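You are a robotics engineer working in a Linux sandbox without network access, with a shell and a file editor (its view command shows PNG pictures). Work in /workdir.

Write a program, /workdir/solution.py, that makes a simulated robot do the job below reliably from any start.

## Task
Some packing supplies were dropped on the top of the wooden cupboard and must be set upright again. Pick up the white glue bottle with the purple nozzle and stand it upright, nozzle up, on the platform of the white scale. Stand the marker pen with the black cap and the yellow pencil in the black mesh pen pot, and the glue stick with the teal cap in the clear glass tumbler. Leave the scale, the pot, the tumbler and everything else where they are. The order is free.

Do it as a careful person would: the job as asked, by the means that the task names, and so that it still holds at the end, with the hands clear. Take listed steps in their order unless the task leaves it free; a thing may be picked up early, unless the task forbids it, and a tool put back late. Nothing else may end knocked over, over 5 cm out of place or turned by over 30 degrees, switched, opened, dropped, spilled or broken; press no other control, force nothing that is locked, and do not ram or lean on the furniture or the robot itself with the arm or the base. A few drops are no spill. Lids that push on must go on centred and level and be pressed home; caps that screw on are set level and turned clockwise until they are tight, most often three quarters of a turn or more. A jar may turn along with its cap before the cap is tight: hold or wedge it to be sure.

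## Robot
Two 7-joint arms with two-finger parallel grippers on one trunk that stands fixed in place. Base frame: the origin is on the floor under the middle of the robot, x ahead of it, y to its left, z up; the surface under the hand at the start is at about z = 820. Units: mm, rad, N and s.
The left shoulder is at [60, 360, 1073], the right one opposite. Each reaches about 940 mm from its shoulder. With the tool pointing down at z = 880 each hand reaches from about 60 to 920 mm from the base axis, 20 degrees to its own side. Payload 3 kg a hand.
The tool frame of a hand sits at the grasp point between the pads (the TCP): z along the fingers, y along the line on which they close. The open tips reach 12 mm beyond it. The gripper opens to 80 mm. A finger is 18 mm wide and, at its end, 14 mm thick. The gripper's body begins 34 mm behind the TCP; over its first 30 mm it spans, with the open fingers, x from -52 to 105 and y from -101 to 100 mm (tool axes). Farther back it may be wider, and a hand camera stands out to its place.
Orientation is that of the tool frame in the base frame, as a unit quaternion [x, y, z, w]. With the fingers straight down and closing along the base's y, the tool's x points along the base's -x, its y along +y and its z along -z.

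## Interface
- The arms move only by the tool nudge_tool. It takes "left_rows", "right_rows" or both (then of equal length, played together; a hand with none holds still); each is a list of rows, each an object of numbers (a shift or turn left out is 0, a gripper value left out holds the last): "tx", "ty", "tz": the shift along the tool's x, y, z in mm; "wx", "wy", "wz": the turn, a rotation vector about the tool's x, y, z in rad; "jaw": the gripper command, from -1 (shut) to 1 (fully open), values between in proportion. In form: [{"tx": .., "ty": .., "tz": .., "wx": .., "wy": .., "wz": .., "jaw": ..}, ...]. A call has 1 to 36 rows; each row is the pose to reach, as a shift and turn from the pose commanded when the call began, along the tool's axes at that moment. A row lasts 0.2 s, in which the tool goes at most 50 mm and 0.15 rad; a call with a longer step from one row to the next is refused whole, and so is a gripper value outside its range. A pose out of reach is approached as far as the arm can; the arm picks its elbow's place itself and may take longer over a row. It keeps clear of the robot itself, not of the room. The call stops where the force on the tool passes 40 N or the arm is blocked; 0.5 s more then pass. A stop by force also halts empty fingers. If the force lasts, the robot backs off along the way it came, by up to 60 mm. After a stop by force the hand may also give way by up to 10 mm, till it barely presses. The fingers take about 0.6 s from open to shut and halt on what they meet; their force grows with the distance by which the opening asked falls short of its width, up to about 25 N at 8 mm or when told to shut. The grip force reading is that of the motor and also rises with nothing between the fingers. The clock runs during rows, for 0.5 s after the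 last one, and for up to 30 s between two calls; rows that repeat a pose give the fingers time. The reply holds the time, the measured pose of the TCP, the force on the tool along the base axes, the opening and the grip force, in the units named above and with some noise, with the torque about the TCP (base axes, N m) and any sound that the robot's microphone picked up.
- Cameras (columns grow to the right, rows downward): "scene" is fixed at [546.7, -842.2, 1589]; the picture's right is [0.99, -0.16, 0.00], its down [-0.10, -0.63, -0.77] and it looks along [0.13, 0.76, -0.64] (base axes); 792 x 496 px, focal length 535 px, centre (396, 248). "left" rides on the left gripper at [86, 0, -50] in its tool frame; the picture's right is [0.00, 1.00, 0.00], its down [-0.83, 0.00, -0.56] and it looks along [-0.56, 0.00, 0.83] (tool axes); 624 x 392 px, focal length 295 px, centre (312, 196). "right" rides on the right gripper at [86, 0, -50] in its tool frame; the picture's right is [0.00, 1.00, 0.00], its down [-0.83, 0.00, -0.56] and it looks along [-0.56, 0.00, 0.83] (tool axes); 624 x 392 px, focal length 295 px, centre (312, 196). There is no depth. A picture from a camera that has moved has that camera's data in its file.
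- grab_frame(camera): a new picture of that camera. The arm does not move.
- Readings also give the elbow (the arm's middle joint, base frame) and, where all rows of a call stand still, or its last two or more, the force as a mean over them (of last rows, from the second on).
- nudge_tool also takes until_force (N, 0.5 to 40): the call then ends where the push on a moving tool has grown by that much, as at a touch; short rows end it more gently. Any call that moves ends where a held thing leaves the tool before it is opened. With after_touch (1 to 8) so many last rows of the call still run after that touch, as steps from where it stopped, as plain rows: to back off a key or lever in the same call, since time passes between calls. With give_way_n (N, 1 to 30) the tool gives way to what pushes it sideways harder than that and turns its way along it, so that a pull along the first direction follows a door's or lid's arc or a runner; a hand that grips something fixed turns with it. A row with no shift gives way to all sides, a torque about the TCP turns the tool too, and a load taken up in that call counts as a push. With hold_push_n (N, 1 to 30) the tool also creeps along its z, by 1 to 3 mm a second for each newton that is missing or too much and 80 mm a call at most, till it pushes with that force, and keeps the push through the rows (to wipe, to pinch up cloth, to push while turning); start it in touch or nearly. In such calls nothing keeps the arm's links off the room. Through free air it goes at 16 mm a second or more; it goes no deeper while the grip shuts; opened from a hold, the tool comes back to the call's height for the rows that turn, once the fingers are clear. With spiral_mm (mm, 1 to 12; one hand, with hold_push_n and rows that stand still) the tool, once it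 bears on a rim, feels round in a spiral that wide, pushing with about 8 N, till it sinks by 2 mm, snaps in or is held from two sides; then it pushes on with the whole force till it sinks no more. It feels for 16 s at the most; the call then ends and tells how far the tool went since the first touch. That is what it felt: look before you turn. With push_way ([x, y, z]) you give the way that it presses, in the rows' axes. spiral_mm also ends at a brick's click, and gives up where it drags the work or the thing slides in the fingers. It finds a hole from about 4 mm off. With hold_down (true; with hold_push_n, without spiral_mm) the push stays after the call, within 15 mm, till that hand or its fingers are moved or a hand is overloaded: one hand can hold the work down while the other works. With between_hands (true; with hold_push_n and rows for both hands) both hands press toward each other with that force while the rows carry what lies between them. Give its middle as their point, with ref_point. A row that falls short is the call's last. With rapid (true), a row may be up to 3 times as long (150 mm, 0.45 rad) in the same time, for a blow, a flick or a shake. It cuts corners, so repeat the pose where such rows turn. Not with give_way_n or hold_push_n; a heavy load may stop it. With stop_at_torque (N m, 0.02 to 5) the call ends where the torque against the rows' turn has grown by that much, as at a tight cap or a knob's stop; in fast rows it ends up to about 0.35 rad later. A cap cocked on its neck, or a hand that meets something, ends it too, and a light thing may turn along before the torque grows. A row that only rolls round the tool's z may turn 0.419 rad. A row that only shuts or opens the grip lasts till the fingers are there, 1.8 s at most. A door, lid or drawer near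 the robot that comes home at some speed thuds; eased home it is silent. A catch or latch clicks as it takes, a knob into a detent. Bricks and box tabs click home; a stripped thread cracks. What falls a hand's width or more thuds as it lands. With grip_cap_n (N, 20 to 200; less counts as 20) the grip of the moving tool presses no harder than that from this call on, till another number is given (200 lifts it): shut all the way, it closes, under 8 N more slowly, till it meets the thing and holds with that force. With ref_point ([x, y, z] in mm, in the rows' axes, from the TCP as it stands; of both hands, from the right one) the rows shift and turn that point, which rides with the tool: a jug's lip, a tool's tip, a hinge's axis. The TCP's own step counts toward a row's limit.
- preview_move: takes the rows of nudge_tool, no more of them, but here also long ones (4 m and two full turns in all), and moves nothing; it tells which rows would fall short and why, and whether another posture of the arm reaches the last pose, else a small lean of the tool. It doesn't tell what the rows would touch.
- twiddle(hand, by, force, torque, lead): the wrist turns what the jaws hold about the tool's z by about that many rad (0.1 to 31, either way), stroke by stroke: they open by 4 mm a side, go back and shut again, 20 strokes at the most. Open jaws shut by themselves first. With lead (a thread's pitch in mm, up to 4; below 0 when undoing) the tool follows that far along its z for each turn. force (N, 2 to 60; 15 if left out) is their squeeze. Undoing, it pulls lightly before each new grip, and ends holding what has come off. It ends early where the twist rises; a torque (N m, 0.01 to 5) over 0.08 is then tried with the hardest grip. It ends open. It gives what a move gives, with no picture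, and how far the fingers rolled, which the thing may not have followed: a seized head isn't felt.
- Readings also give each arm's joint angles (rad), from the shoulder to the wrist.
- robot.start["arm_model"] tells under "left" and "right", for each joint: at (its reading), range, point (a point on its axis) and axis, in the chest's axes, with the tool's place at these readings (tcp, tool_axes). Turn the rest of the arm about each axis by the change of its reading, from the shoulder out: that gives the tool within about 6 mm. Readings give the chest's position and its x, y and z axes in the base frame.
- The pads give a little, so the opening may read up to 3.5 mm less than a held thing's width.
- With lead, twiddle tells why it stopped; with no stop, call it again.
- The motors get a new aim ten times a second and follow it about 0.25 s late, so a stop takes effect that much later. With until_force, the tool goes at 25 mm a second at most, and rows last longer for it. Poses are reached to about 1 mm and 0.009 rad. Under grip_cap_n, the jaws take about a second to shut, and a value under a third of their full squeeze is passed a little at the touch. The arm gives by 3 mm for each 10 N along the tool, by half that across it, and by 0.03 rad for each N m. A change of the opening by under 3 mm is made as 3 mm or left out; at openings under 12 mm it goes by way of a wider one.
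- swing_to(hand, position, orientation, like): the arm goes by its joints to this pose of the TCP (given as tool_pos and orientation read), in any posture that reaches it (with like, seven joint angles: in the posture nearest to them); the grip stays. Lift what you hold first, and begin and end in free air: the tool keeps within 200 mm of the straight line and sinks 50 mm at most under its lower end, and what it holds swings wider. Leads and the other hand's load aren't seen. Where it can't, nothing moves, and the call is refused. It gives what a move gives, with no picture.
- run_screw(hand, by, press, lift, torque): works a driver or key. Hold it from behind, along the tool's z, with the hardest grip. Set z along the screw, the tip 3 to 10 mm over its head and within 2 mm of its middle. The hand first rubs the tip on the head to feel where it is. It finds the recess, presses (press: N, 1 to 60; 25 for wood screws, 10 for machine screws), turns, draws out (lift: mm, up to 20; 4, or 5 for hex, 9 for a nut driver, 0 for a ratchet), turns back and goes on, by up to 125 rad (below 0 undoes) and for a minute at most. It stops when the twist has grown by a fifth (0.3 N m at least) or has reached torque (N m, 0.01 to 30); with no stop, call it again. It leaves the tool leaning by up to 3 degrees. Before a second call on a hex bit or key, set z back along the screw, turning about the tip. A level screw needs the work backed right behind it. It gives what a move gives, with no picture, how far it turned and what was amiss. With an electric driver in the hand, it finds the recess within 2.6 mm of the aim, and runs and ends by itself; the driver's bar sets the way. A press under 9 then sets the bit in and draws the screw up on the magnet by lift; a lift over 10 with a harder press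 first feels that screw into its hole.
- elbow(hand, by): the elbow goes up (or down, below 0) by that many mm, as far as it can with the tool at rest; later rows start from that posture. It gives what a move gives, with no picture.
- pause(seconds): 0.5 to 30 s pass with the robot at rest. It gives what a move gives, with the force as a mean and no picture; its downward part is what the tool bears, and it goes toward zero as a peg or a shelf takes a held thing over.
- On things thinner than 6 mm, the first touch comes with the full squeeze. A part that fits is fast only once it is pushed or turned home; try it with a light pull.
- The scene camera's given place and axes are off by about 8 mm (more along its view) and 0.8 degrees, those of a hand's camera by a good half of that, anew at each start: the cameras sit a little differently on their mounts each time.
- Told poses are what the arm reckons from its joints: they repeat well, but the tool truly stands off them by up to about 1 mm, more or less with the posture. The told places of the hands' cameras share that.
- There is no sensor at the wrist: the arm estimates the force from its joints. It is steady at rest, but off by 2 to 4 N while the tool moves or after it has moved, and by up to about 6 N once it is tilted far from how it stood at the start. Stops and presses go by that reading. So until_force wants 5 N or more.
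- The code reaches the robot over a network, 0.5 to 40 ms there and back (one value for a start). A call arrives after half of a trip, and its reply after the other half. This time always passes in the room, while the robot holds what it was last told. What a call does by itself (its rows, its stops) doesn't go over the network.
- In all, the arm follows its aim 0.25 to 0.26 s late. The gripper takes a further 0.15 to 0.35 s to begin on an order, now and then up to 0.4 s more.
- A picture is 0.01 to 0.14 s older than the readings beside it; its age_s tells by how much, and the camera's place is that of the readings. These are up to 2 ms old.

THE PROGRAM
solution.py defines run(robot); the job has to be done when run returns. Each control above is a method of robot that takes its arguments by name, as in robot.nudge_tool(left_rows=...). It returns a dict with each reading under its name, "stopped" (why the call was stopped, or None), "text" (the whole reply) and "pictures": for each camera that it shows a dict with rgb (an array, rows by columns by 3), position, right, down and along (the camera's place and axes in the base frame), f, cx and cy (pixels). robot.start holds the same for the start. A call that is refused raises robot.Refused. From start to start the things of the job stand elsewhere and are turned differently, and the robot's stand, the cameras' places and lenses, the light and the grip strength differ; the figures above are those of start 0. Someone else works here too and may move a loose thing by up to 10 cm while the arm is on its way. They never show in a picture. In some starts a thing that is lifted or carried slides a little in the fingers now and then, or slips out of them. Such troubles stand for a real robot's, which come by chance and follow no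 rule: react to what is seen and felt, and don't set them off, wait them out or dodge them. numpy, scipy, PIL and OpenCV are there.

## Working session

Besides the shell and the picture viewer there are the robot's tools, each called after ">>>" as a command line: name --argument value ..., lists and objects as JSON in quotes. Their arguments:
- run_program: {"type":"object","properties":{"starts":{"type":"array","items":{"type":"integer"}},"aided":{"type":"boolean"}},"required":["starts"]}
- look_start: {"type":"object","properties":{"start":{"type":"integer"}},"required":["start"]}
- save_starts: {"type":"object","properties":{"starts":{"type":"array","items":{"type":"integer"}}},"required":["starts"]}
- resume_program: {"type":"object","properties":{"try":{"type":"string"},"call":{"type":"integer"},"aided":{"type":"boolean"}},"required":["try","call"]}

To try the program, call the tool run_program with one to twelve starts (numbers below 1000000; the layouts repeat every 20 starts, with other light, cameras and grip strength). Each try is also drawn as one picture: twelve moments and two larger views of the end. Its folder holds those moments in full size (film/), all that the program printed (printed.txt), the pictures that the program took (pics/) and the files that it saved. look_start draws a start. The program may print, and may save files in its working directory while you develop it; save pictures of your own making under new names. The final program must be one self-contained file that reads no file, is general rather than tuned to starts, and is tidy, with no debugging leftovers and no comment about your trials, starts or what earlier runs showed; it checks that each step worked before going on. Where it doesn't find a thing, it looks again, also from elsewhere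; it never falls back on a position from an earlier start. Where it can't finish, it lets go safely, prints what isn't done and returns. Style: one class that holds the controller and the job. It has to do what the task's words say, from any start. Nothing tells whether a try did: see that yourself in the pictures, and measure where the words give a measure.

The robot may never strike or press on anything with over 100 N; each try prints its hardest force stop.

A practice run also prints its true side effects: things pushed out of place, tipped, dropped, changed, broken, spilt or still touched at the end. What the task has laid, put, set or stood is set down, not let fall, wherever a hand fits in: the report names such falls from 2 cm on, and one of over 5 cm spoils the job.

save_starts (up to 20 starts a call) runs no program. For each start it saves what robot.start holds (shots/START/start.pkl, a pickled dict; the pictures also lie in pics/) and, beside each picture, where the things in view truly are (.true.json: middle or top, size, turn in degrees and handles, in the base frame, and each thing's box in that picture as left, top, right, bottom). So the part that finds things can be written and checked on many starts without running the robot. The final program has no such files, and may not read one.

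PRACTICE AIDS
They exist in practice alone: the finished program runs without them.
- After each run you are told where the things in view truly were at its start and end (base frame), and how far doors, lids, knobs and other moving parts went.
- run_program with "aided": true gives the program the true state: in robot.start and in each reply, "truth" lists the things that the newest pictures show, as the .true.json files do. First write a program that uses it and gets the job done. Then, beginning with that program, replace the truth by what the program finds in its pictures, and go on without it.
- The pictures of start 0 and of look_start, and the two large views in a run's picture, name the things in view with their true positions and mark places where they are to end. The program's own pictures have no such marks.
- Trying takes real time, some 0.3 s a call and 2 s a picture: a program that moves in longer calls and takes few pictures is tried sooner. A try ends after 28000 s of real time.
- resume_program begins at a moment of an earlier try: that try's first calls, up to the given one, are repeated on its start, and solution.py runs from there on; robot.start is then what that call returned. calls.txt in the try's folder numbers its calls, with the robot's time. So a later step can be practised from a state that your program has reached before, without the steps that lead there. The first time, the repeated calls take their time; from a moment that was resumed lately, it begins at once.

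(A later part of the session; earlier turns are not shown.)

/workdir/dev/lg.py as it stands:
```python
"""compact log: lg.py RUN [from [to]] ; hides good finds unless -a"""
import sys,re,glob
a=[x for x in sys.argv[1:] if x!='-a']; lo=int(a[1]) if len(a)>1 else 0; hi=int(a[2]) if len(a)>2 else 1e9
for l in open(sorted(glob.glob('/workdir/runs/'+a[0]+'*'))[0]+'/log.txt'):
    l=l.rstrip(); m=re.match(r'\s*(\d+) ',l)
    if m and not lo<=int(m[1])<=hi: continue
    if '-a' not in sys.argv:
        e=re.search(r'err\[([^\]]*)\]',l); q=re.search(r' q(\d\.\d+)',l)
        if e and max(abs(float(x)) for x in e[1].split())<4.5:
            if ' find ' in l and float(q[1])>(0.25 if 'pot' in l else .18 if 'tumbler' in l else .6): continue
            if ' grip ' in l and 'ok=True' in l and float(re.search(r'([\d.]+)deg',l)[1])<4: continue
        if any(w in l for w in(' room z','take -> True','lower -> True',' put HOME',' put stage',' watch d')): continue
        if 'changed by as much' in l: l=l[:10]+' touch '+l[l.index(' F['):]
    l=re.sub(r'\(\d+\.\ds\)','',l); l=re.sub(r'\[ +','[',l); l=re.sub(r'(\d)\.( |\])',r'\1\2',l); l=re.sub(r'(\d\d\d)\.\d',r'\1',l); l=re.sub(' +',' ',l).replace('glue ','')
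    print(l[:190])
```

```bash
cd /workdir/dev; python lg.py 014_start55 315 405 -a | cut -c1-200; echo; python lg.py 014_start55 66 130 -a | cut -c1-200
```

```text
315 584s find marker v[89, 90] q0.92 [948 -396 884] t31 err[2.2 1.9 -0.3] tt58 
315 584s PLAN pencil c4: r s55 phi65 w8/34 g1.0 [t25 cam^ c3.8] @[719 -109 824] -> HOME r s55 phi65 w8/34 g1.0 [t57 camv c14.0] @[933 -416 908] 
320 598s find pencil v[91] q1.06 [717 -109 824] t90 err[-0.4 0.8 0.5] tt1 
324 604s find pencil v[92] q1.09 [717 -109 824] t90 err[-1 0.8 0.5] tt1 
327 611s stop[nudge_tool] hand): the force on the tool changed by as much as was asked; the commanded pose now lies on the row's line, as far along as the tool got F[1.8, 0.0, 1.7] z835
330 613s INHAND [8 -1.6 83.6] w0.0 g23.8 z824
330 616s stop[nudge_tool] hand): the held thing left the tool; the commanded pose is now the measured one F[0.8, 1.7, -1.0] z896
330 616s BACK OFF RuntimeError: the pencil slipped out of the fingers
339 628s find pencil v[93, 94] q0.90 [705 -93.4 824] t90 err[1.6 1.6 0.5] tt36 
339 628s PLAN pencil c4: r s55 phi65 w8/34 g1.0 [t25 cam^ c3.3] @[705 -93.4 824] -> HOME r s55 phi65 w8/34 g1.0 [t57 camv c14.5] @[933 -416 908] 
344 638s find pencil v[95] q1.03 [704 -94.2 824] t90 err[0.2 0.8 0.5] tt36 
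348 644s find pencil v[96] q1.07 [703 -94.3 824] t90 err[-0.3 0.7 0.5] tt36 
351 651s stop[nudge_tool] hand): the force on the tool changed by as much as was asked; the commanded pose now lies on the row's line, as far along as the tool got F[1.2, -0.9, 0.6] z836
353 651s TRUE pencil moved [0 0 1] to [704, -95.0, 825] tilt 24
354 653s INHAND [44.9 0.1 35.3] w5.6 g31.0 z957
354 659s take -> True w5.6 F[2.5, -0.2, -2.4]
354 659s put HOME r s55 phi65 w8/34 g1.0 [t57 camv c11.1] @[933 -416 908] 
355 659s INHAND [11.2 30.3 181] w0.0 g24.9 z841
355 662s stop[swing_to] e held thing left the tool; the commanded pose is now the measured one F[-0.5, -1.6, 0.2] z1022
355 662s swing posture off 1.94
355 662s BACK OFF RuntimeError: the pencil slipped out of the fingers
356 662s TRUE pencil moved [0 0 -2] to [770, -153, 839] tilt 171
361 667s find pencil v[97, 98] q0.85 [770 -151 837] t90 err[0.5 1.4 -1.7] tt171 
361 667s PLAN pencil c4: r s72 phi57 w7/33 g2.9 [t36 cam^ c4.6] @[770 -151 837] -> HOME r s72 phi57 w7/33 g2.9 [t49 camv c15.0] @[933 -416 908] 
365 675s find pencil v[99] q1.07 [771 -155 824] t90 err[1.2 -2 -14.5] tt171 
371 680s find pencil v[100, 101] q1.08 [770 -152 836] t91 err[0.1 0.8 -2.2] tt171 
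371 680s take -> False w79.9 F[2.8, 0.2, -0.5]
371 680s PLAN pencil c4: r s72 phi57 w7/33 g2.9 [t37 cam^ c4.5] @[770 -152 836] -> HOME r s72 phi57 w7/33 g2.9 [t49 camv c15.0] @[933 -416 908] 
375 686s find pencil v[102] q1.06 [771 -155 824] t90 err[1.4 -2.2 -14.5] tt171 
381 691s find pencil v[103, 104] q1.08 [770 -152 836] t91 err[0.1 0.9 -2.2] tt171 
381 691s take -> False w79.9 F[0.4, -0.1, -0.3]
381 691s PLAN pencil c4: r s72 phi65 w7/33 g2.9 [t26 camv c5.0] @[770 -152 836] -> HOME r s72 phi65 w7/33 g2.9 [t57 cam^ c15.3] @[933 -416 908] 
385 701s find pencil v[105] q0.94 [771 -152 838] t90 err[1.6 0.6 -0.1] tt171 
389 707s find pencil v[106] q0.59 [771 -151 837] t89 err[1.7 1.2 -1.1] tt171 
393 712s INHAND [-60.8 0.6 38.7] w6.6 g30.8 z975
393 719s take -> True w6.6 F[1.5, 0.1, -0.8]
393 719s put HOME r s72 phi65 w7/33 g2.9 [t57 cam^ c10.6] @[933 -416 908] 
396 728s watch d465 el21 side0.66 
399 728s grip v[107, 108] ok=True q0.64 moved[0.5 0.2 -0 ] 0.1deg tilt8 err[1.1 -0.4 -0.3] tt98 w6.6 
399 728s find pen pot v[107] q0.42 [941 -398 820] t0 err[2.8 -1.5] tt0 
399 728s put HOME r s72 phi65 w7/33 g0.0 [t57 cam^ c8.6] @[933 -416 908] 
402 739s stop[nudge_tool] hand): the force on the tool changed by as much as was asked; the commanded pose now lies on the row's line, as far along as the tool got F[2.3, -2.1, -0.7] z981
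405 740s grip v[109, 110] ok=True q0.65 moved[0.7 -1.4 3 ] 1.6deg tilt7 err[1.7 -2.2 2.7] tt99 w6.6 
405 740s find pen pot v[109] q0.37 [941 -398 820] t0 err[2.8 -1.5] tt0 
405 740s lower -> True dz-0.2

 66 125s TRUE stick moved [2 1 0] to [668, -18.0, 869] tilt 2
 70 130s find stick v[23, 24] q0.79 [670 -17.5 869] t0 err[2.4 0.5 0.2] tt2 
 70 130s PLAN stick c4: r s33 phi0 w24/50 g1.0 [t0 cam^ c1.9] @[670 -17.5 869] -> HOME r s33 phi0 w24/33 g1.0 [t0 cam^ c13.5] @[776 -416 880] 
 75 141s find stick v[25] q0.92 [668 -17 869] t0 err[0.6 1 0.2] tt2 
 79 147s find stick v[26] q0.81 [668 -17.6 869] t0 err[0.1 0.4 0.2] tt2 
 83 152s INHAND [0.4 1.3 32.7] w24.8 g31.1 z1005
 83 158s take -> True w24.8 F[-0.1, -0.7, -1.4]
 83 158s put HOME r s33 phi0 w24/33 g1.0 [t0 cam^ c11.5] @[776 -416 880] 
 84 158s INHAND [-180 12.1 192] w0.0 g20.9 z846
 84 160s stop[swing_to] e held thing left the tool; the commanded pose is now the measured one F[6.1, -36.7, 5.4] z1042
 84 160s TEXT heard: thud
 84 160s BACK OFF RuntimeError: the stick slipped out of the fingers
 85 160s TRUE stick moved [-8 2 -3] to [732, -143, 843] tilt 77
 90 166s find stick v[27, 28] q0.69 [731 -141 841] t79 err[-0.3 1.7 -1.3] tt77 
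 90 166s PLAN stick c4: NONE 
106 187s PLAN stick c4: NONE 
122 215s PLAN stick c4: NONE 
122 215s PLAN stick c-3: NONE 
122 215s PLAN stick c-10: r s5 phi90 w24/50 g0.0 [t19 cam^ c6.7] @[731 -141 841] -> stage r s5 phi90 w24/50 g0.0 [t0 cam^ c33.9] @[668 -260 832] 
126 240s find stick v[39] q0.84 [729 -141 841] t78 err[-2.4 1.3 -1.9] tt77 
130 246s find stick v[40] q0.83 [728 -142 841] t78 err[-3.2 0.8 -1.1] tt77 
```

```bash
cd /workdir/dev; python lg.py 014_start52 152 172 -a | cut -c1-200; echo; python lg.py 014_start54 195 212 -a | cut -c1-200; echo;  python lg.py 014_start55 243 260 -a | cut -c1-200; echo; python lg.py 014_start54 118 140 -a | cut -c1-200
```

```text
156 289s find marker v[45] q1.01 [564 469 829] t90 err[2.6 -1.2 0.3] tt0 
158 292s TRUE marker pen moved [11 -75 0] to [573, 396, 829] tilt 0
160 296s find marker v[46] q0.71 [575 394 829] t90 err[2.4 -1.2 0.3] tt0 
166 301s find marker v[47, 48] q1.02 [576 394 829] t90 err[3.1 -1.8 0.3] tt0 
166 301s take -> False w43.0 F[-0.4, -1.1, 2.3]
166 301s PLAN marker c4: l s8 phi90 w17/43 g0.0 [t0 cam^ c2.0] @[576 394 829] -> stage l s8 phi90 w17/43 g0.0 [t0 cam^ c17.3] @[668 80 829] 
170 310s find marker v[49] q1.03 [576 394 829] t90 err[3 -1.4 0.3] tt0 

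199 373s find marker v[58] q0.96 [618 504 828] t90 err[-1.1 -2.5 -0.1] tt0 
201 376s TRUE marker pen moved [67 -23 0] to [687, 484, 829] tilt 0
203 380s find marker v[59] q0.79 [685 482 828] t90 err[-1.8 -1.6 -0.1] tt0 
209 385s find marker v[60, 61] q0.98 [685 482 828] t90 err[-1.4 -1.9 -0.1] tt0 
209 385s take -> False w43.0 F[1.3, 0.2, -1.3]
209 385s PLAN marker c4: l s8 phi105 w17/43 g0.0 [t15 cam^ c2.6] @[685 482 828] -> stage l s8 phi105 w17/43 g0.0 [t15 cam^ c17.9] @[668 80 828] 

246 462s find marker v[71] q0.99 [610 566 829] t90 err[2.1 0.4 0.3] tt0 
248 464s TRUE marker pen moved [-8 -61 -1] to [600, 505, 828] tilt 36
250 469s find marker v[72] q0.91 [603 506 829] t90 err[3.2 1 1.3] tt36 
256 475s find marker v[73, 74] q1.04 [603 505 829] t90 err[3 0.5 1.3] tt36 
256 475s take -> False w42.6 F[-0.4, 0.0, -2.4]
256 475s PLAN marker c4: l s32 phi90 w17/43 g0.1 [t0 cam^ c1.8] @[603 505 829] -> stage l s32 phi90 w17/43 g0.1 [t0 cam^ c18.0] @[668 -20 829] 
260 486s find marker v[75] q0.99 [602 505 829] t90 err[2.5 0.9 1.3] tt36 

120 229s find bottle v[38] q1.00 [718 -360 841] t90 err[0.4 -1.3 0.3] tt90 
124 235s find bottle v[39] q1.02 [718 -361 841] t90 err[0.3 -2 0.3] tt90 
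128 240s INHAND [8.4 0.5 79.9] w44.6 g0.1 z841
128 244s stop[nudge_tool] hand): the held thing left the tool; the commanded pose is now the measured one F[-1.2, 0.8, -1.4] z916
128 244s TEXT heard: thud
128 244s BACK OFF RuntimeError: the right hand did not get there: stopped in row 17 (right hand): the held thing left the tool; the commanded pose is now the measured o
129 244s INHAND [-11.7 0.2 157 ] w0.0 g34.0 z841
135 251s find bottle v[40, 41] q0.92 [715 -359 841] t90 err[0.1 -1.5 0.3] tt90 
135 251s PLAN bottle c4: r s-50 phi90 w66/80 g1.2 [t0 cam^ c6.2] @[715 -359 841] -> stage r s-50 phi90 w66/80 g1.2 [t0 cam^ c19.9] @[648 -180 841] 
139 260s find bottle v[42] q0.83 [715 -360 841] t90 err[0.1 -2.2 0.3] tt90 
```

```bash
cd /workdir/dev; ls; cat mk.sh; wc -l p*.py sol.py
```

```text
__pycache__
an.py
bak
cache_0.pkl
cache_1.pkl
cache_10.pkl
cache_11.pkl
cache_12.pkl
cache_13.pkl
cache_14.pkl
cache_15.pkl
cache_16.pkl
cache_17.pkl
cache_18.pkl
cache_19.pkl
cache_2.pkl
cache_3.pkl
cache_4.pkl
cache_5.pkl
cache_6.pkl
cache_7.pkl
cache_8.pkl
cache_9.pkl
cal.py
col.py
common.py
data.py
debug.py
e1.py
ed.py
fake.py
lg.py
lib.py
m2.py
meas.py
mk.sh
none_R19.pkl
none_R3.pkl
o1.txt
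o2.txt
oldsol.py
p1_vision.py
p1b_scene.py
p2_plan.py
p3_job.py
route_R1.pkl
route_R10.pkl
rv.py
sol.py
stub.py
t1.py
t10.py
t11.py
t12.py
t13.py
t14.py
t15.py
t16.py
t17.py
t18.py
t2.py
t3.py
t4.py
t5.py
t6.py
t7.py
t8.py
t9.py
vis.py
world_0.pkl
world_1.pkl
world_10.pkl
world_11.pkl
world_12.pkl
world_13.pkl
world_14.pkl
world_15.pkl
world_16.pkl
world_17.pkl
world_18.pkl
world_19.pkl
world_2.pkl
world_3.pkl
world_4.pkl
world_5.pkl
world_6.pkl
world_7.pkl
world_8.pkl
world_9.pkl
cd /workdir/dev; cat p1_vision.py p1b_scene.py $(ls p2_plan.py p3_job.py 2>/dev/null) > sol.py
   570 p1_vision.py
   208 p1b_scene.py
   476 p2_plan.py
   483 p3_job.py
  1737 sol.py
  3474 total
```

```bash
cd /workdir/dev; cat p1_vision.py
```

```text
import math
from contextlib import suppress
from types import SimpleNamespace as Record

import cv2
import numpy as np
from scipy import ndimage
from scipy.sparse.csgraph import dijkstra
from scipy.spatial.distance import cdist
from scipy.spatial.transform import Rotation

HANDS = ("left", "right")
OTHER = {"left": "right", "right": "left"}
SIDE = {"left": 1, "right": -1}
UP = np.array([0.0, 0.0, 1.0])
WHITE, BLACK, PURPLE, TEAL, YELLOW, WOOD, PLAIN, GREY, LIGHT, RED, BLUE = range(11)
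WOOD_TINT, TONE_UNIT = np.array([0.29, -0.32]), np.float32(4000)
ROOM_X, ROOM_Y, ROOM_HEIGHT, CELL = (440, 1160), (-920, 1040), 434, 7.0

# Outlines from foot to head: place along the axis, half width, half thickness, colour from there on.
OUTLINES = {
    "glue stick": [(-48.5, 12.2, 12.2, WHITE), (-31.4, 12.2, 12.2, TEAL), (-28.4, 12.2, 12.2, WHITE),
                   (13, 12.2, 12.2, TEAL), (48.5, 12, 12, TEAL)],
    "glue bottle": [(-87.5, 30, 18, WHITE), (-82, 33, 21, WHITE), (4, 33, 21, WHITE), (12, 31.5, 20.3, WHITE),
                    (20, 27.3, 18.5, WHITE), (42.5, 12.5, 12.5, WHITE), (46, 12.5, 12.5, PURPLE),
                    (46.5, 14.2, 14.2, PURPLE), (61, 14.2, 14.2, PURPLE), (65, 7, 7, PURPLE), (87.5, 2.8, 2.8, PURPLE)],
    "marker": [(-67.5, 8, 8, BLACK), (-59.3, 8.6, 8.6, WHITE), (18.8, 8.6, 8.6, BLACK), (58, 8.6, 8.6, BLACK),
               (67.5, 7.7, 7.7, BLACK)],
    "pencil": [(-86, 0.6, 0.6, PLAIN), (-75, 2.6, 2.6, YELLOW), (-68, 3.8, 3.8, YELLOW), (62, 3.8, 3.8, PLAIN),
               (86, 3.5, 3.5, PLAIN)],
}
CUPS = {"pen pot": Record(radius=38.5, wall=2.0, height=93.5, floor=3.0),
        "tumbler": Record(radius=38.7, wall=1.5, height=92.0, floor=11.5)}
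SCALE = Record(half=np.array([110.0, 85.0]), height=18.0, pan_shift=18.0, pan_half=70.0)
HOMES = {"glue stick": "tumbler", "glue bottle": "scale", "marker": "pen pot", "pencil": "pen pot"}

# Where a thing may be held: place along its axis, roll about it, how far the tips pass the axis, cost.
HOLDS = {
    "glue stick": [(40, 0, 9.5, 3), (33, 0, 9.5, 1), (22, 0, 9.5, 0), (5, 0, 9.5, 0)],
    "glue bottle": [(along, roll, bite, cost + abs(along + 25) / 20) for along in range(-70, 1, 10)
                    for roll, bite, cost in ((0, 13, 0), (0, 9, 1), (10, 9, 3), (170, 9, 3), (90, 5, 1))]
                   + [(54, roll, 10, 4) for roll in (0, 45, 90, 135)],
    "marker": [(along, 0, 6.5, (along / 47) ** 6) for along in (-56, -35, -12, 8, 32, 40, 46, 56)],
    "pencil": [(along, 0, 3.5, (along / 55) ** 4) for along in (-58, -40, -20, 0, 20, 38, 55, 72)],
}
SLANTS = (0, 15, 30, 45, 57, 65, 77, 90, 105, 120)
BOTTLE_BALANCE, LONGEST_LEVER = -22.0, 55.0
VIEW_WEIGHT = 10.0
SURE = {"pen pot": 0.25, "tumbler": 0.18, "scale": 0.45, "glue stick": 0.53, "glue bottle": 0.6, "marker": 0.6, "pencil": 0.6}

# First looks of the left hand, mirrored for the right, from above the front edge: place, turn, tilt, way of the tilt.
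SURVEY = [((580, 170, 1130), 0, 0, 0), ((570, 250, 1130), -45, 0, 0), ((570, 400, 1130), 0, 0, 0),
          ((570, 600, 1130), -35, 0, 0), ((570, 560, 1150), 0, 30, 0), ((570, 200, 1150), 30, 30, 30)]
# Places of a camera relative to what it looks at.
LOOKS = ((-50, -30, 290), (-170, 110, 260), (-120, -170, 260), (0, 150, 250))
ROUND_LOOKS = ((0, 0, 300), (-30, -130, 280), (-60, -260, 220), (-30, 130, 280), (-60, 260, 220))
PARKING = np.array([480.0, 470.0, 1170.0])
HOVER, LIFT, SETTING = 110.0, 120.0, 70.0
DETOUR, CRAMPED = 8.0, 9.0
# Margins around the clutter's hull, which is never too small: the usual one, then those for want of any other way.
CAUTIONS = (4.0, -3.0, -10.0, -17.0)


# ---------------------------------------------------------------- geometry

def altered(record, **changes):
    return Record(**{**vars(record), **changes})


def unit(v):
    v = np.asarray(v, float)
    return v / (np.linalg.norm(v, axis=-1, keepdims=True) + 1e-12)


def length(v):
    return np.linalg.norm(v, axis=-1)


def turn(rotvec):
    return Rotation.from_rotvec(rotvec).as_matrix()


def heading(azimuth, tilt=90.0):
    """Unit vectors that lean from the vertical by tilt toward azimuth (degrees)."""
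    a, t = np.broadcast_arrays(np.radians(azimuth), np.radians(tilt))
    return np.stack([np.sin(t) * np.cos(a), np.sin(t) * np.sin(a), np.cos(t)], -1)


def frame(place, z, x):
    """4x4 poses at place whose z axis is z and whose x axis is as near to x as can be."""
    place, z, x = np.broadcast_arrays(place, unit(z), x)
    x = unit(x - z * (x * z).sum(-1, keepdims=True))
    pose = np.zeros(z.shape[:-1] + (4, 4))
    pose[..., :3, :], pose[..., 3, 3] = np.stack([x, np.cross(z, x), z, place], -1), 1
    return pose


def shifted(pose, shift):
    pose = pose + np.zeros(np.shape(shift)[:-1] + (4, 4))
    pose[..., :3, 3] += shift
    return pose


def pointing(place, spin=0.0, tilt=0.0, way=0.0):
    """The pose of a tool that points down, spun about the vertical, then tilted toward a way (degrees)."""
    axes = turn(np.radians(tilt) * heading(way - 90)) @ heading([spin + 180, spin], [90, 180]).T
    return frame(np.array(place, float), axes[:, 1], axes[:, 0])


def moved(pose, points):
    return points @ np.swapaxes(pose[..., :3, :3], -1, -2) + pose[..., None, :3, 3]


def tilt_of(axis):
    return np.degrees(np.arccos(np.clip(axis[..., 2], -1, 1)))


def combinations(*choices):
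    return [a.ravel() for a in np.meshgrid(*choices, indexing="ij")]


def ramp(value, low, high):
    return np.clip((value - low) / (high - low), 0, 1)


def make_shape(outline):
    """A surface mesh, rings by angles, of a thing with this outline; flat rings are boxier than ellipses."""
    rows = np.array(outline, float)
    rings = [rows[0] * (1, 0.3, 0.3, 1), rows[0] * (1, 0.9, 0.9, 1)]
    for a, b in zip(rows, rows[1:]):
        count = math.ceil((b[0] - a[0]) / 6)
        rings += [np.r_[a[:3] + (b[:3] - a[:3]) * k / count, a[3]] for k in range(count)]
    rings = np.array(rings + [rows[-1], rows[-1] * (1, 0.9, 0.9, 1), rows[-1] * (1, 0.3, 0.3, 1)])
    angle = np.linspace(0, 2 * np.pi, 32, endpoint=False)
    power = 1 + rings[:, 1:2] / rings[:, 2:3]
    bulge = (np.abs(np.cos(angle)) ** power + np.abs(np.sin(angle)) ** power) ** (-1 / power)
    points = np.stack(np.broadcast_arrays(rings[:, 1:2] * bulge * np.cos(angle), rings[:, 2:3] * bulge * np.sin(angle),
                                          rings[:, :1]), -1)
    along = unit(np.diff(points, axis=0))
    along = np.concatenate([along[:1], along[1:] + along[:-1], along[-1:]])
    normals = unit(np.cross(np.roll(points, -1, 1) - np.roll(points, 1, 1), along))
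    return Record(rows=rows, points=points, normals=normals, colours=rings[:, 3].astype(int),
                  half=rows[-1, 0], round=np.allclose(rows[:, 1], rows[:, 2]))


SHAPES = {name: make_shape(outline) for name, outline in OUTLINES.items()}


def half_width(shape, along, side=1):
    return np.interp(along, shape.rows[:, 0], shape.rows[:, side])


def lowest(shape, pose):
    """Height of the lowest point of a shape at these poses."""
    up, rows = pose[..., 2, None, :], shape.rows
    return (up[..., 3] + up[..., 2] * rows[:, 0] - np.hypot(up[..., 0] * rows[:, 1], up[..., 1] * rows[:, 2])).min(-1)


def resting(shape, pose, z):
    return shifted(pose, (z - lowest(shape, pose))[..., None] * UP)


# ---------------------------------------------------------------- pictures

def make_view(picture, hand):
    axes = Rotation.from_matrix(np.stack([picture["right"], picture["down"], picture["along"]], 1)).as_matrix()
    view = Record(hand=hand, f=picture["f"], mid=np.array([picture["cx"], picture["cy"]]) - 0.5,
                  told=(np.array(picture["position"], float), axes),
                  rgb=picture["rgb"], clear=np.ones(picture["rgb"].shape[:2], np.uint8))
    correct(view, np.zeros(6))
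    return view


def correct(view, error):
    place, axes = view.told
    view.place, view.axes = place + axes @ error[:3], axes @ turn(error[3:])


def project(view, points):
    local = (points - view.place) @ view.axes
    return view.mid + view.f * local[..., :2] / np.maximum(local[..., 2:], 1e-3)


def rays(view, pixels):
    return np.concatenate([(pixels - view.mid) / view.f, np.ones(pixels.shape[:-1] + (1,))], -1) @ view.axes.T


def on_level(view, pixels, z):
    way = rays(view, pixels)
    return view.place + way * ((z - view.place[2]) / np.minimum(way[..., 2], -1e-6))[..., None]


def read(image, pixels, how=cv2.INTER_LINEAR):
    return cv2.remap(image, np.clip(pixels, -9, 9999).astype(np.float32), None, how)


def shown(view, pixels):
    return read(view.clear, pixels, cv2.INTER_NEAREST) > 0


def share_shown(view, points):
    return shown(view, project(view, points[None])).mean()


def outline_mask(view, solids, grow=0):
    """The pixels that these convex solids, each given by points, cover in a view."""
    mask = np.zeros(view.clear.shape, np.uint8)
    for points in solids:
        points = points[(points - view.place) @ view.axes[:, 2] > 10]
        if len(points) > 2:
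            cv2.fillConvexPoly(mask, cv2.convexHull(np.rint(project(view, points)).astype(np.int32)), 1)
    return cv2.dilate(mask, np.ones((2 * grow + 1,) * 2, np.uint8)) > 0


def hiding(view, solids):
    return altered(view, clear=view.clear * ~outline_mask(view, solids, 4))


def level_grid(z, step, x=ROOM_X, y=ROOM_Y):
    return np.stack(np.broadcast_arrays(np.arange(*x, step)[:, None], np.arange(*y, step), z), -1).astype(np.float32)


def draped(view, image, grid, how=cv2.INTER_LINEAR):
    """An image of a view as it falls on a level grid."""
    corner = grid[0, 0].astype(float)
    steps = (grid[[0, -1], [-1, 0]] - corner) / (np.array(grid.shape[1::-1])[:, None] - 1)
    local = np.vstack([steps, corner - view.place]) @ view.axes
    warp = np.c_[view.f * local[:, :2] + view.mid * local[:, 2:], local[:, 2]].T
    image = cv2.warpPerspective(image, warp, grid.shape[1::-1], flags=how | cv2.WARP_INVERSE_MAP)
    image[grid @ view.axes[:, 2].astype(np.float32) < view.place @ view.axes[:, 2]] = 0
    return image


def covered(view, grid, slant=np.inf):
    """Where a view shows a level grid, at most at that slant (mm aside for each mm down)."""
    off = grid - view.place.astype(np.float32)
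    return draped(view, view.clear, grid, cv2.INTER_NEAREST) * (np.hypot(off[..., 0], off[..., 1]) < -slant * off[..., 2])


def nearness(view, grid):
    return np.minimum(300 / length(grid - view.place.astype(np.float32)), 1) ** 3


def logarithm(view):
    return np.log(cv2.GaussianBlur(view.rgb.astype(np.float32), (0, 0), 0.6) + 8)


def tint(log):
    return log[..., [0, 2]] - log[..., [1]]


def colour_cast(views, z):
    """A camera's colour cast, from how it shows the wood."""
    grid = level_grid(z, 8, (650, 950), (-500, 500))
    tints = np.concatenate([tint(draped(view, logarithm(view), grid)[covered(view, grid) > 0]) for view in views])
    return np.median(tints[tints[:, 0] - tints[:, 1] > 0.3], 0) - WOOD_TINT


def nearby_mean(value, weight, spread=1):
    """At each pixel the weighted mean of value nearby, from farther off where there is no weight nearby."""
    small = [cv2.resize(a, None, fx=0.25, fy=0.25, interpolation=cv2.INTER_AREA) for a in (value * weight, weight)]
    total, mass = 1e-6 * value.mean(), 1e-6
    for blur, share in ((2.5 * spread, 1), (8 * spread, 0.05), (30, 0.002)):
        total = total + share * cv2.GaussianBlur(small[0], (0, 0), blur)
        mass = mass + share * cv2.GaussianBlur(small[1], (0, 0), blur)
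    return cv2.resize(total / mass, value.shape[::-1])


def classify(view, cast):
    """Gives a view its tones: how well each pixel fits each colour class, then its light and its tint."""
    log = logarithm(view)
    light, (red, blue) = log[..., 1], np.moveaxis(tint(log) - cast.astype(np.float32), -1, 0)
    wood = ramp(np.hypot(red - 0.27, blue + 0.3), 0.3, 0.12)
    grey = ramp(np.hypot(red + 0.01, blue), 0.3, 0.12)
    over = light - nearby_mean(light, wood * view.clear)
    layers = (grey * ramp(over, -0.05, 0.3), grey * ramp(over, 0.1, -0.25),
              ramp(blue, 0.12, 0.35) * ramp(red, 0, 0.12), ramp(red, -0.17, -0.4) * ramp(np.abs(blue), 0.25, 0.12),
              ramp(blue + 0.5 * red, -0.3, -0.6) * ramp(red, -0.15, -0.02), wood, 0 * wood, grey, light, red, blue)
    view.tones = np.stack([np.rint(layer * TONE_UNIT).astype(np.int16) for layer in layers], -1)


def tones_of(view, which):
    return view.tones.take(which, -1) / TONE_UNIT


# ---------------------------------------------------------------- camera calibration

def summit(before, peak, after):
    return 0.5 * (before - after) / np.minimum(before - 2 * peak + after, -1e-9)


def match_top(views, z, reach, step=1.25, half=13):
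    """Pairs of pixels in two views that show the same spot of the top."""
    grid, maps = level_grid(z, step), []
    for view in views:
        light = draped(view, logarithm(view).mean(2), grid, cv2.INTER_CUBIC)
        grain = cv2.GaussianBlur(light, (0, 0), 0.8) - cv2.GaussianBlur(light, (0, 0), 4)
        valid = cv2.erode(covered(view, grid, 1.3), np.ones((2 * half + 9,) * 2, np.uint8), borderValue=0)
        maps.append((grain.astype(np.float16), valid))
    which, pixels, wide = [], [], half + reach
    for i, (grain, valid) in enumerate(maps):
        spots = cv2.goodFeaturesToTrack(grain.astype(np.float32), 70, 1e-4, 18, mask=valid, blockSize=half)
        for c, r in [] if spots is None else spots[:, 0].astype(int):
            if min(r, c, grain.shape[0] - r - 1, grain.shape[1] - c - 1) < wide:
                continue
            patch = grain[r - half:r + half + 1, c - half:c + half + 1].astype(np.float32)
            for j, (other, there) in enumerate(maps):
                if j == i or not there[r, c]:
                    continue
                window = other[r - wide:r + wide + 1, c - wide:c + wide + 1].astype(np.float32)
                fit = cv2.matchTemplate(window, patch, cv2.TM_CCOEFF_NORMED)
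                _, best, _, (u, v) = cv2.minMaxLoc(fit)
                if best > 0.7 and 0 < u < 2 * reach and 0 < v < 2 * reach:
                    shift = np.array([v + summit(*fit[v - 1:v + 2, u]), u + summit(*fit[v, u - 1:u + 2]), reach]) - reach
                    which.append((i, j))
                    pixels.append((project(views[i], grid[r, c]), project(views[j], grid[r, c] + step * shift)))
    return np.array(which, int).reshape(-1, 2), np.array(pixels).reshape(-1, 2, 2)


def calibrate(views, z):
    """How each camera sits on its mount and how high the top is, found by making the views agree."""
    spread = np.r_[([4.0] * 3 + [0.008] * 3) * 2, ([0.6] * 3 + [0.002] * 3) * len(views), 10.0]
    mix = np.zeros((len(views), 7, len(spread)))
    mix[:, 6, -1] = 1
    for i, view in enumerate(views):
        for start in (6 * HANDS.index(view.hand), 12 + 6 * i):
            mix[i, :6, start:start + 6] = np.eye(6)
    state, probes = np.zeros(len(spread)), np.diag([0.1] * 3 + [1e-4] * 3 + [0.1])

    def land(errors):
        spots = np.zeros(which.shape + (2,))
        for i, (view, error) in enumerate(zip(views, errors)):
            correct(view, error[:6])
            spots[which == i] = on_level(view, pixels[which == i], z + error[6])[:, :2]
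        return spots

    for reach, scales in ((14, (6, 4, 3, 2, 1.5, 1, 1)), (4, (1.5, 1, 0.8, 0.8))):
        which, pixels = match_top(views, z + state[-1], reach)
        for scale in scales:
            spots = land(mix @ state)
            slopes = np.stack([(land(mix @ state + d) - spots) / d.sum() for d in probes], -1) @ mix[which]
            gap = spots[:, 0] - spots[:, 1]
            weight = 1 / (1 + (gap ** 2).sum(1) / scale ** 2)
            lhs = ((slopes[:, 0] - slopes[:, 1]) * weight[:, None, None]).reshape(-1, len(spread)) * spread
            rhs = lhs.T @ (gap * weight[:, None]).ravel() + state / spread
            state = state - spread * np.linalg.solve(lhs.T @ lhs + np.eye(len(spread)), rhs)
        land(mix @ state)
    return dict(zip(HANDS, state[:12].reshape(2, 6))), z + state[-1]


# ---------------------------------------------------------------- finding things

def level_map(views, which, grid):
    """The means of these tones over a level grid; near views count more."""
    total, mass = 0, 0.021
    for view in views:
        weight = covered(view, grid) * nearness(view, grid)
        total, mass = total + cv2.split(draped(view, tones_of(view, which), grid)) * weight[None], mass + weight
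    return total / mass


def slid(image, cells):
    """The image as read that many cells (rows, columns) farther on."""
    return cv2.warpAffine(image, np.float32([[1, 0, cells[1]], [0, 1, cells[0]]]), image.shape[1::-1],
                          flags=cv2.INTER_LINEAR | cv2.WARP_INVERSE_MAP)


def peaks(score, count, apart):
    score, found = score.copy(), []
    for _ in range(count):
        r, c = np.unravel_index(score.argmax(), score.shape)
        found.append((r, c))
        score[max(r - apart, 0):r + apart + 1, max(c - apart, 0):c + apart + 1] = -9
    return found


def search(shape, views, z, x, y, leaning, step=3.0):
    """The likeliest poses of a shape that lies, stands or maybe leans on the top, by its colours."""
    colours = [c for c in np.unique(shape.colours) if c != PLAIN]
    grid, levels = level_grid(z, step, x, y), {}

    def tone(colour, point):
        height = round((point[2] - z) / 12) * 12 if point[2] - z > 25 else round((point[2] - z) / 4) * 4
        if height not in levels:
            levels[height] = level_map(views, colours, level_grid(z + height, step, x, y))
        return slid(levels[height][colours.index(colour)], point[:2] / step)

    along = np.linspace(4 - shape.half, shape.half - 4, 12)
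    colour = shape.rows[np.searchsorted(shape.rows[:, 0], along) - 1, 3].astype(int)
    aims = [(0, 0)] + [(a, t) for t in (15, 30, 45, 65) for a in range(0, 360, 20) if leaning]
    aims += [(a, 90) for a in range(0, 360, 5)] + [(0, 180)]
    poses = [resting(shape, frame(np.zeros(3), heading(a, t), heading(a + 90)), z) for a, t in aims]
    best, which = np.full(grid.shape[:2], -9.0), np.zeros(grid.shape[:2], int)
    for k, pose in enumerate(poses):
        score = 1.0
        for c in colours:
            contrast = -sum(tone(c, pose[:3, 3] + s * pose[:3, 2]) for s in along[colour == PLAIN])
            for s in along[colour == c]:
                point, side = pose[:3, 3] + s * pose[:3, 2], (half_width(shape, s) + 7) * pose[:3, 0]
                contrast = contrast + tone(c, point) - 0.4 * (tone(c, point + side) + tone(c, point - side))
            score = score * np.maximum(contrast / (colour == c).sum(), 0.02)
        which[score > best] = k
        best = np.maximum(best, score)
    return [shifted(poses[which[r, c]], grid[r, c] * (1, 1, 0)) for r, c in peaks(best, 5, 4)]


def edge_points(shape, pose, view):
    """Points of a shape's contour and colour borders in a view, their outward ways, the colours in and outside."""
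    points, normals = shape.points, shape.normals
    facing = (normals * unit((view.place - pose[:3, 3]) @ pose[:3, :3] - points)).sum(-1)
    colours = np.broadcast_to(shape.colours[:, None], facing.shape)
    found = []
    for axis in (0, 1):
        after = np.roll(facing, -1, axis)
        cut = facing * after < 0
        cut[-1] &= axis == 1
        share = (facing[cut] / (facing[cut] - after[cut]))[:, None]
        spot, way = (a[cut] + share * (np.roll(a, -1, axis)[cut] - a[cut]) for a in (points, normals))
        found.append((spot, way, colours[cut], np.full(len(spot), PLAIN)))
    for ring in np.flatnonzero(np.diff(shape.colours)) + 1:
        spot = points[ring][facing[ring] > 0.3]
        found.append((spot, np.tile(UP, (len(spot), 1)), np.full(len(spot), shape.colours[ring - 1]),
                      np.full(len(spot), shape.colours[ring])))
    spot, way, inside, outside = (np.concatenate(part) for part in zip(*found))
    return moved(pose, spot), way @ pose[:3, :3].T, inside, outside


def find_edges(shape, pose, view, reach, known):
    """For each edge point in a view: how far off (mm) the picture has that edge, how clearly, and how clearly here."""
    spot, way, inside, outside = edge_points(shape, pose, view)
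    if len(spot) < 4:
        return None
    at, sight = project(view, spot), unit(spot - view.place)
    keep = shown(view, at[None])[0] & (length(np.cross(way, sight)) > 0.3)
    if keep.sum() < 4:
        return None
    spot, way, inside, outside, at, sight = (a[keep] for a in (spot, way, inside, outside, at, sight))
    way = unit(way - sight * (way * sight).sum(1, keepdims=True))
    across = project(view, spot + way) - at
    zoom = np.minimum(length(across), 1.3)
    wide = max(int(reach * np.median(zoom)), 2)
    steps = np.arange(-wide - 3, wide + 4)
    line = at[:, None] + steps[:, None] * (across / zoom[:, None])[:, None]
    tones, there, each = read(view.tones, line) / TONE_UNIT, shown(view, line), np.arange(len(spot))
    step = (tones[:, :-6] + tones[:, 1:-5] + tones[:, 2:-4] - tones[:, 4:-2] - tones[:, 5:-1] - tones[:, 6:]) / 3
    plain = np.tanh(length(step[..., LIGHT:] / (0.5, 0.35, 0.35)))
    classed = (step[each, :, inside] - step[each, :, outside]) / np.where(outside == PLAIN, 1, 2)[:, None]
    if known:
        neutral, beside = (inside <= BLACK)[:, None], (outside <= BLACK)[:, None]
        in_shade = np.where(neutral & beside, np.tanh(step[..., LIGHT] * (outside - inside)[:, None] / 0.6),
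                            0.8 * step[..., GREY] * (1.0 * neutral - beside))
        classed = np.where(neutral | beside, np.maximum(classed, in_shade), classed)
    clarity = (0.6 * classed + 0.4 * plain) * there[:, :-6] * there[:, 6:]
    k = (clarity * (1 - 0.3 * (steps[3:-3] / wide) ** 2))[:, 1:-1].argmax(1) + 1
    off = k - wide + np.clip(summit(clarity[each, k - 1], clarity[each, k], clarity[each, k + 1]), -0.5, 0.5)
    blending = tones[each, :, inside][:, [wide + 1, wide + 5]].min(1) * (inside <= BLACK) * (outside == PLAIN)
    here = np.maximum(clarity[:, wide - 1:wide + 2].max(1), 0.5 * blending)
    return spot, way, off / zoom, np.maximum(clarity[each, k], 0), zoom, here, inside


def pencil_ends(pose, views):
    """How well a pencil's ends suit this pose (1 at best): neither is yellow, and the eraser is pink."""
    ends = pose[:3, 3] + np.outer((-88, -84, -80, 67, 73, 79, 83), pose[:3, 2])[None]
    seen = np.array([shown(view, project(view, ends))[0] for view in views])
    tones = np.array([read(view.tones, project(view, ends))[0] for view in views]) / TONE_UNIT
    yellow = (tones[..., YELLOW] * seen).sum(0) / (seen.sum(0) + 1e-6)
    pink = ramp(tones[..., RED] + tones[..., BLUE], 0.05, 0.25) * seen
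    return 0.92 + 0.08 * pink[:, -2:].max() - yellow.mean()


def fit(shape, pose, views, freedom, known=False, reaches=(9, 7, 5, 4, 3, 3)):
    """Fits a shape's edges to the views. Each row of freedom is a likely error: a shift and a turn about its middle.

    Gives the pose and how well it fits (0 to 1). Of a thing known to be about there, less is asked."""
    state, pose = np.zeros(len(freedom)), pose.copy()
    for reach in reaches:
        edges = [e for e in (find_edges(shape, pose, view, reach, known) for view in views) if e]
        if not edges:
            return pose, 0.0
        spot, way, off, clarity, zoom, here, colour = (np.concatenate(part) for part in zip(*edges))
        source = np.repeat(np.arange(len(edges)), [len(e[0]) for e in edges])
        slope = np.hstack([way, np.cross(spot - pose[:3, 3], way)]) @ freedom.T
        change = np.zeros(len(freedom))
        for scale in (reach, reach / 2, reach / 3):
            weight = (clarity * zoom / (1 + ((off - slope @ change) / scale) ** 2)) ** 2
            weight /= np.maximum(np.bincount(source, weight) / VIEW_WEIGHT, 1)[source]
            lhs = slope.T @ (slope * weight[:, None]) + np.eye(len(freedom))
            change = np.linalg.solve(lhs, slope.T @ (off * weight) - state)
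        state, twist = state + change, change @ freedom
        pose[:3, 3] += twist[:3]
        pose[:3, :3] = turn(twist[3:]) @ pose[:3, :3]
    each = [np.average(here[colour == c], weights=zoom[colour == c]) if (colour == c).sum() > 3 else 0.6 if known else 0.35
            for c in np.unique(shape.colours) if c != PLAIN]
    quality = float(np.sqrt(max(min(each), 0) * max(each))) * min(len(spot) / 30, 1)
    return pose, quality * pencil_ends(pose, views) if shape is SHAPES["pencil"] else quality


def loose(shift=10.0, angle=0.2):
    return np.diag([shift] * 3 + [angle] * 3)


def shows_depth(views, point):
    """Whether the views see a point from different sides."""
    sights = [unit(point - view.place) for view in views if (np.abs(project(view, point) - view.mid) < view.mid + 20).all()]
    return len(sights) > 1 and length(np.ptp(sights, axis=0)) > 0.2


def settle(shape, pose, views, z, known=False):
    """Fits a shape that lies or stands flat at height z. Other poses count if they are known or seen in depth."""
    deep = shows_depth(views, pose[:3, 3])
    pose, quality = fit(shape, pose, views, loose() if deep else loose(2, 0.02), known)
    tilt, low = tilt_of(pose[:3, 2]), lowest(shape, pose) - z
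    if min(tilt, abs(tilt - 90), 180 - tilt) < 13 and abs(low) < 15:
        lying = 45 < tilt < 135
        axis = pose[:3, 2] * ((1, 1, 0) if lying else UP)
        across = pose[:3, 0] + 1e-6 if not lying else UP if abs(pose[2, 0]) > 0.7 else np.cross(UP, axis)
        flat, freedom = frame(pose[:3, 3], axis, across), loose(2, 0.1) if known and not deep else loose()
        again = fit(shape, resting(shape, flat, z), views, freedom[[0, 1, 5]], known, (8, 5, 4, 3, 3))
        if again[1] > quality - 0.12:
            return again
    return pose, quality * (1 if known else 0.9 if deep and low > -25 else 0.5)


def fit_held(shape, pose, tool, views):
    """Fits a thing that may have slid or swung between the pads. A swing shows well only from the side."""
    (x, y, z), axis, arm = tool[:3, :3].T, pose[:3, 2], pose[:3, 3] - tool[:3, 3]
    spine = np.outer(np.linspace(-1, 1, 11), shape.half * UP)
    aside = max(share_shown(view, moved(pose, spine)) * abs(unit(pose[:3, 3] - view.place) @ y) for view in views) > 0.25
    shifts = (4 * axis, (4 if aside else 1.5) * np.cross(y, axis), y)
    turns = (0.02 * x, (0.15 if aside else 0.02) * y, 0.02 * z, 0.1 * axis)
    freedom = np.array([np.r_[way, 0, 0, 0] for way in shifts] + [np.r_[np.cross(way, arm), way] for way in turns])
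    fits = [fit(shape, pose, views, loose(0.5, 0.005), True, (3, 3))]
    angles = (0, 12, -12, 25, -25, 40, -40) if aside or not shape.round else (0,)
    for angle, slides, enough in [(a, (0, -9, 9, -18, 18), 0.7) for a in angles] + [(0, (-27, 27, -36, 36), 0.45)]:
        swung = tool @ frame(np.zeros(3), heading(0, angle), (1, 0, 0)) @ np.linalg.inv(tool) @ pose
        for slide in slides if len(fits) == 1 or max(quality for _, quality in fits) < enough else ():
            there, quality = fit(shape, shifted(swung, slide * swung[:3, 2]), views, freedom, True)
            fits.append((there, quality - 0.1 * ramp(length(moved(there - pose, spine)).max(), 2, 15)))
    return max(fits, key=lambda fitted: fitted[1])


def rim_scores(views, cup, z, x, y, step=1.25):
    """Over a grid of middles: how much of the thin dark ring of a cup's rim shows there."""
    grid = level_grid(z + cup.height - 0.7, step, (x[0] - 50, x[1] + 50), (y[0] - 50, y[1] + 50))
    ways = heading(np.arange(0, 180, 22.5))[:, :2]
    total, mass, score = np.zeros((len(ways),) + grid.shape[:2], np.float32), 0, 0
    for view in views:
        weight = cv2.erode(covered(view, grid), np.ones((9, 9), np.uint8)) * nearness(view, grid)
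        light = draped(view, tones_of(view, LIGHT), grid, cv2.INTER_CUBIC)
        for ridge, way in zip(total, ways * (2 + cup.wall) / step):
            ridge += weight * np.clip((np.minimum(slid(light, way), slid(light, -way)) - light) / 0.2, 0, 1)
        mass += weight
    total /= mass + 0.02
    for k, way in enumerate(heading(np.arange(0, 360, 7.5))[:, :2] / step):
        ridge = total[round(k / 3) % len(ways)]
        score = score + slid(ridge, way * cup.radius) - slid(ridge, way * (cup.radius + 8))
    return grid, score / 48


def find_cup(name, views, z, x, y, poses):
    """The pose of the pen pot (a rim over a dark floor) or of the tumbler (a rim over none), and how well it fits."""
    grid, score = rim_scores(views, CUPS[name], z, x, y)
    grid[..., 2] = z + 3
    dark = ramp(cv2.blur(level_map(views, [BLACK], grid)[0], (37, 37)), 0.25, 0.55)
    merit = score * (0.2 + dark if name == "pen pot" else 1.2 - dark)
    for cup in CUPS.keys() & poses.keys():
        far = length(grid[..., :2] - poses[cup][:2, 3])
        merit *= np.where(far < 8, 1.6, 1) if cup == name else far > 60
    r, c = peaks(merit, 1, 1)[0]
    return frame(np.r_[grid[r, c, :2], z], UP, (1, 0, 0)), score[r, c]
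```

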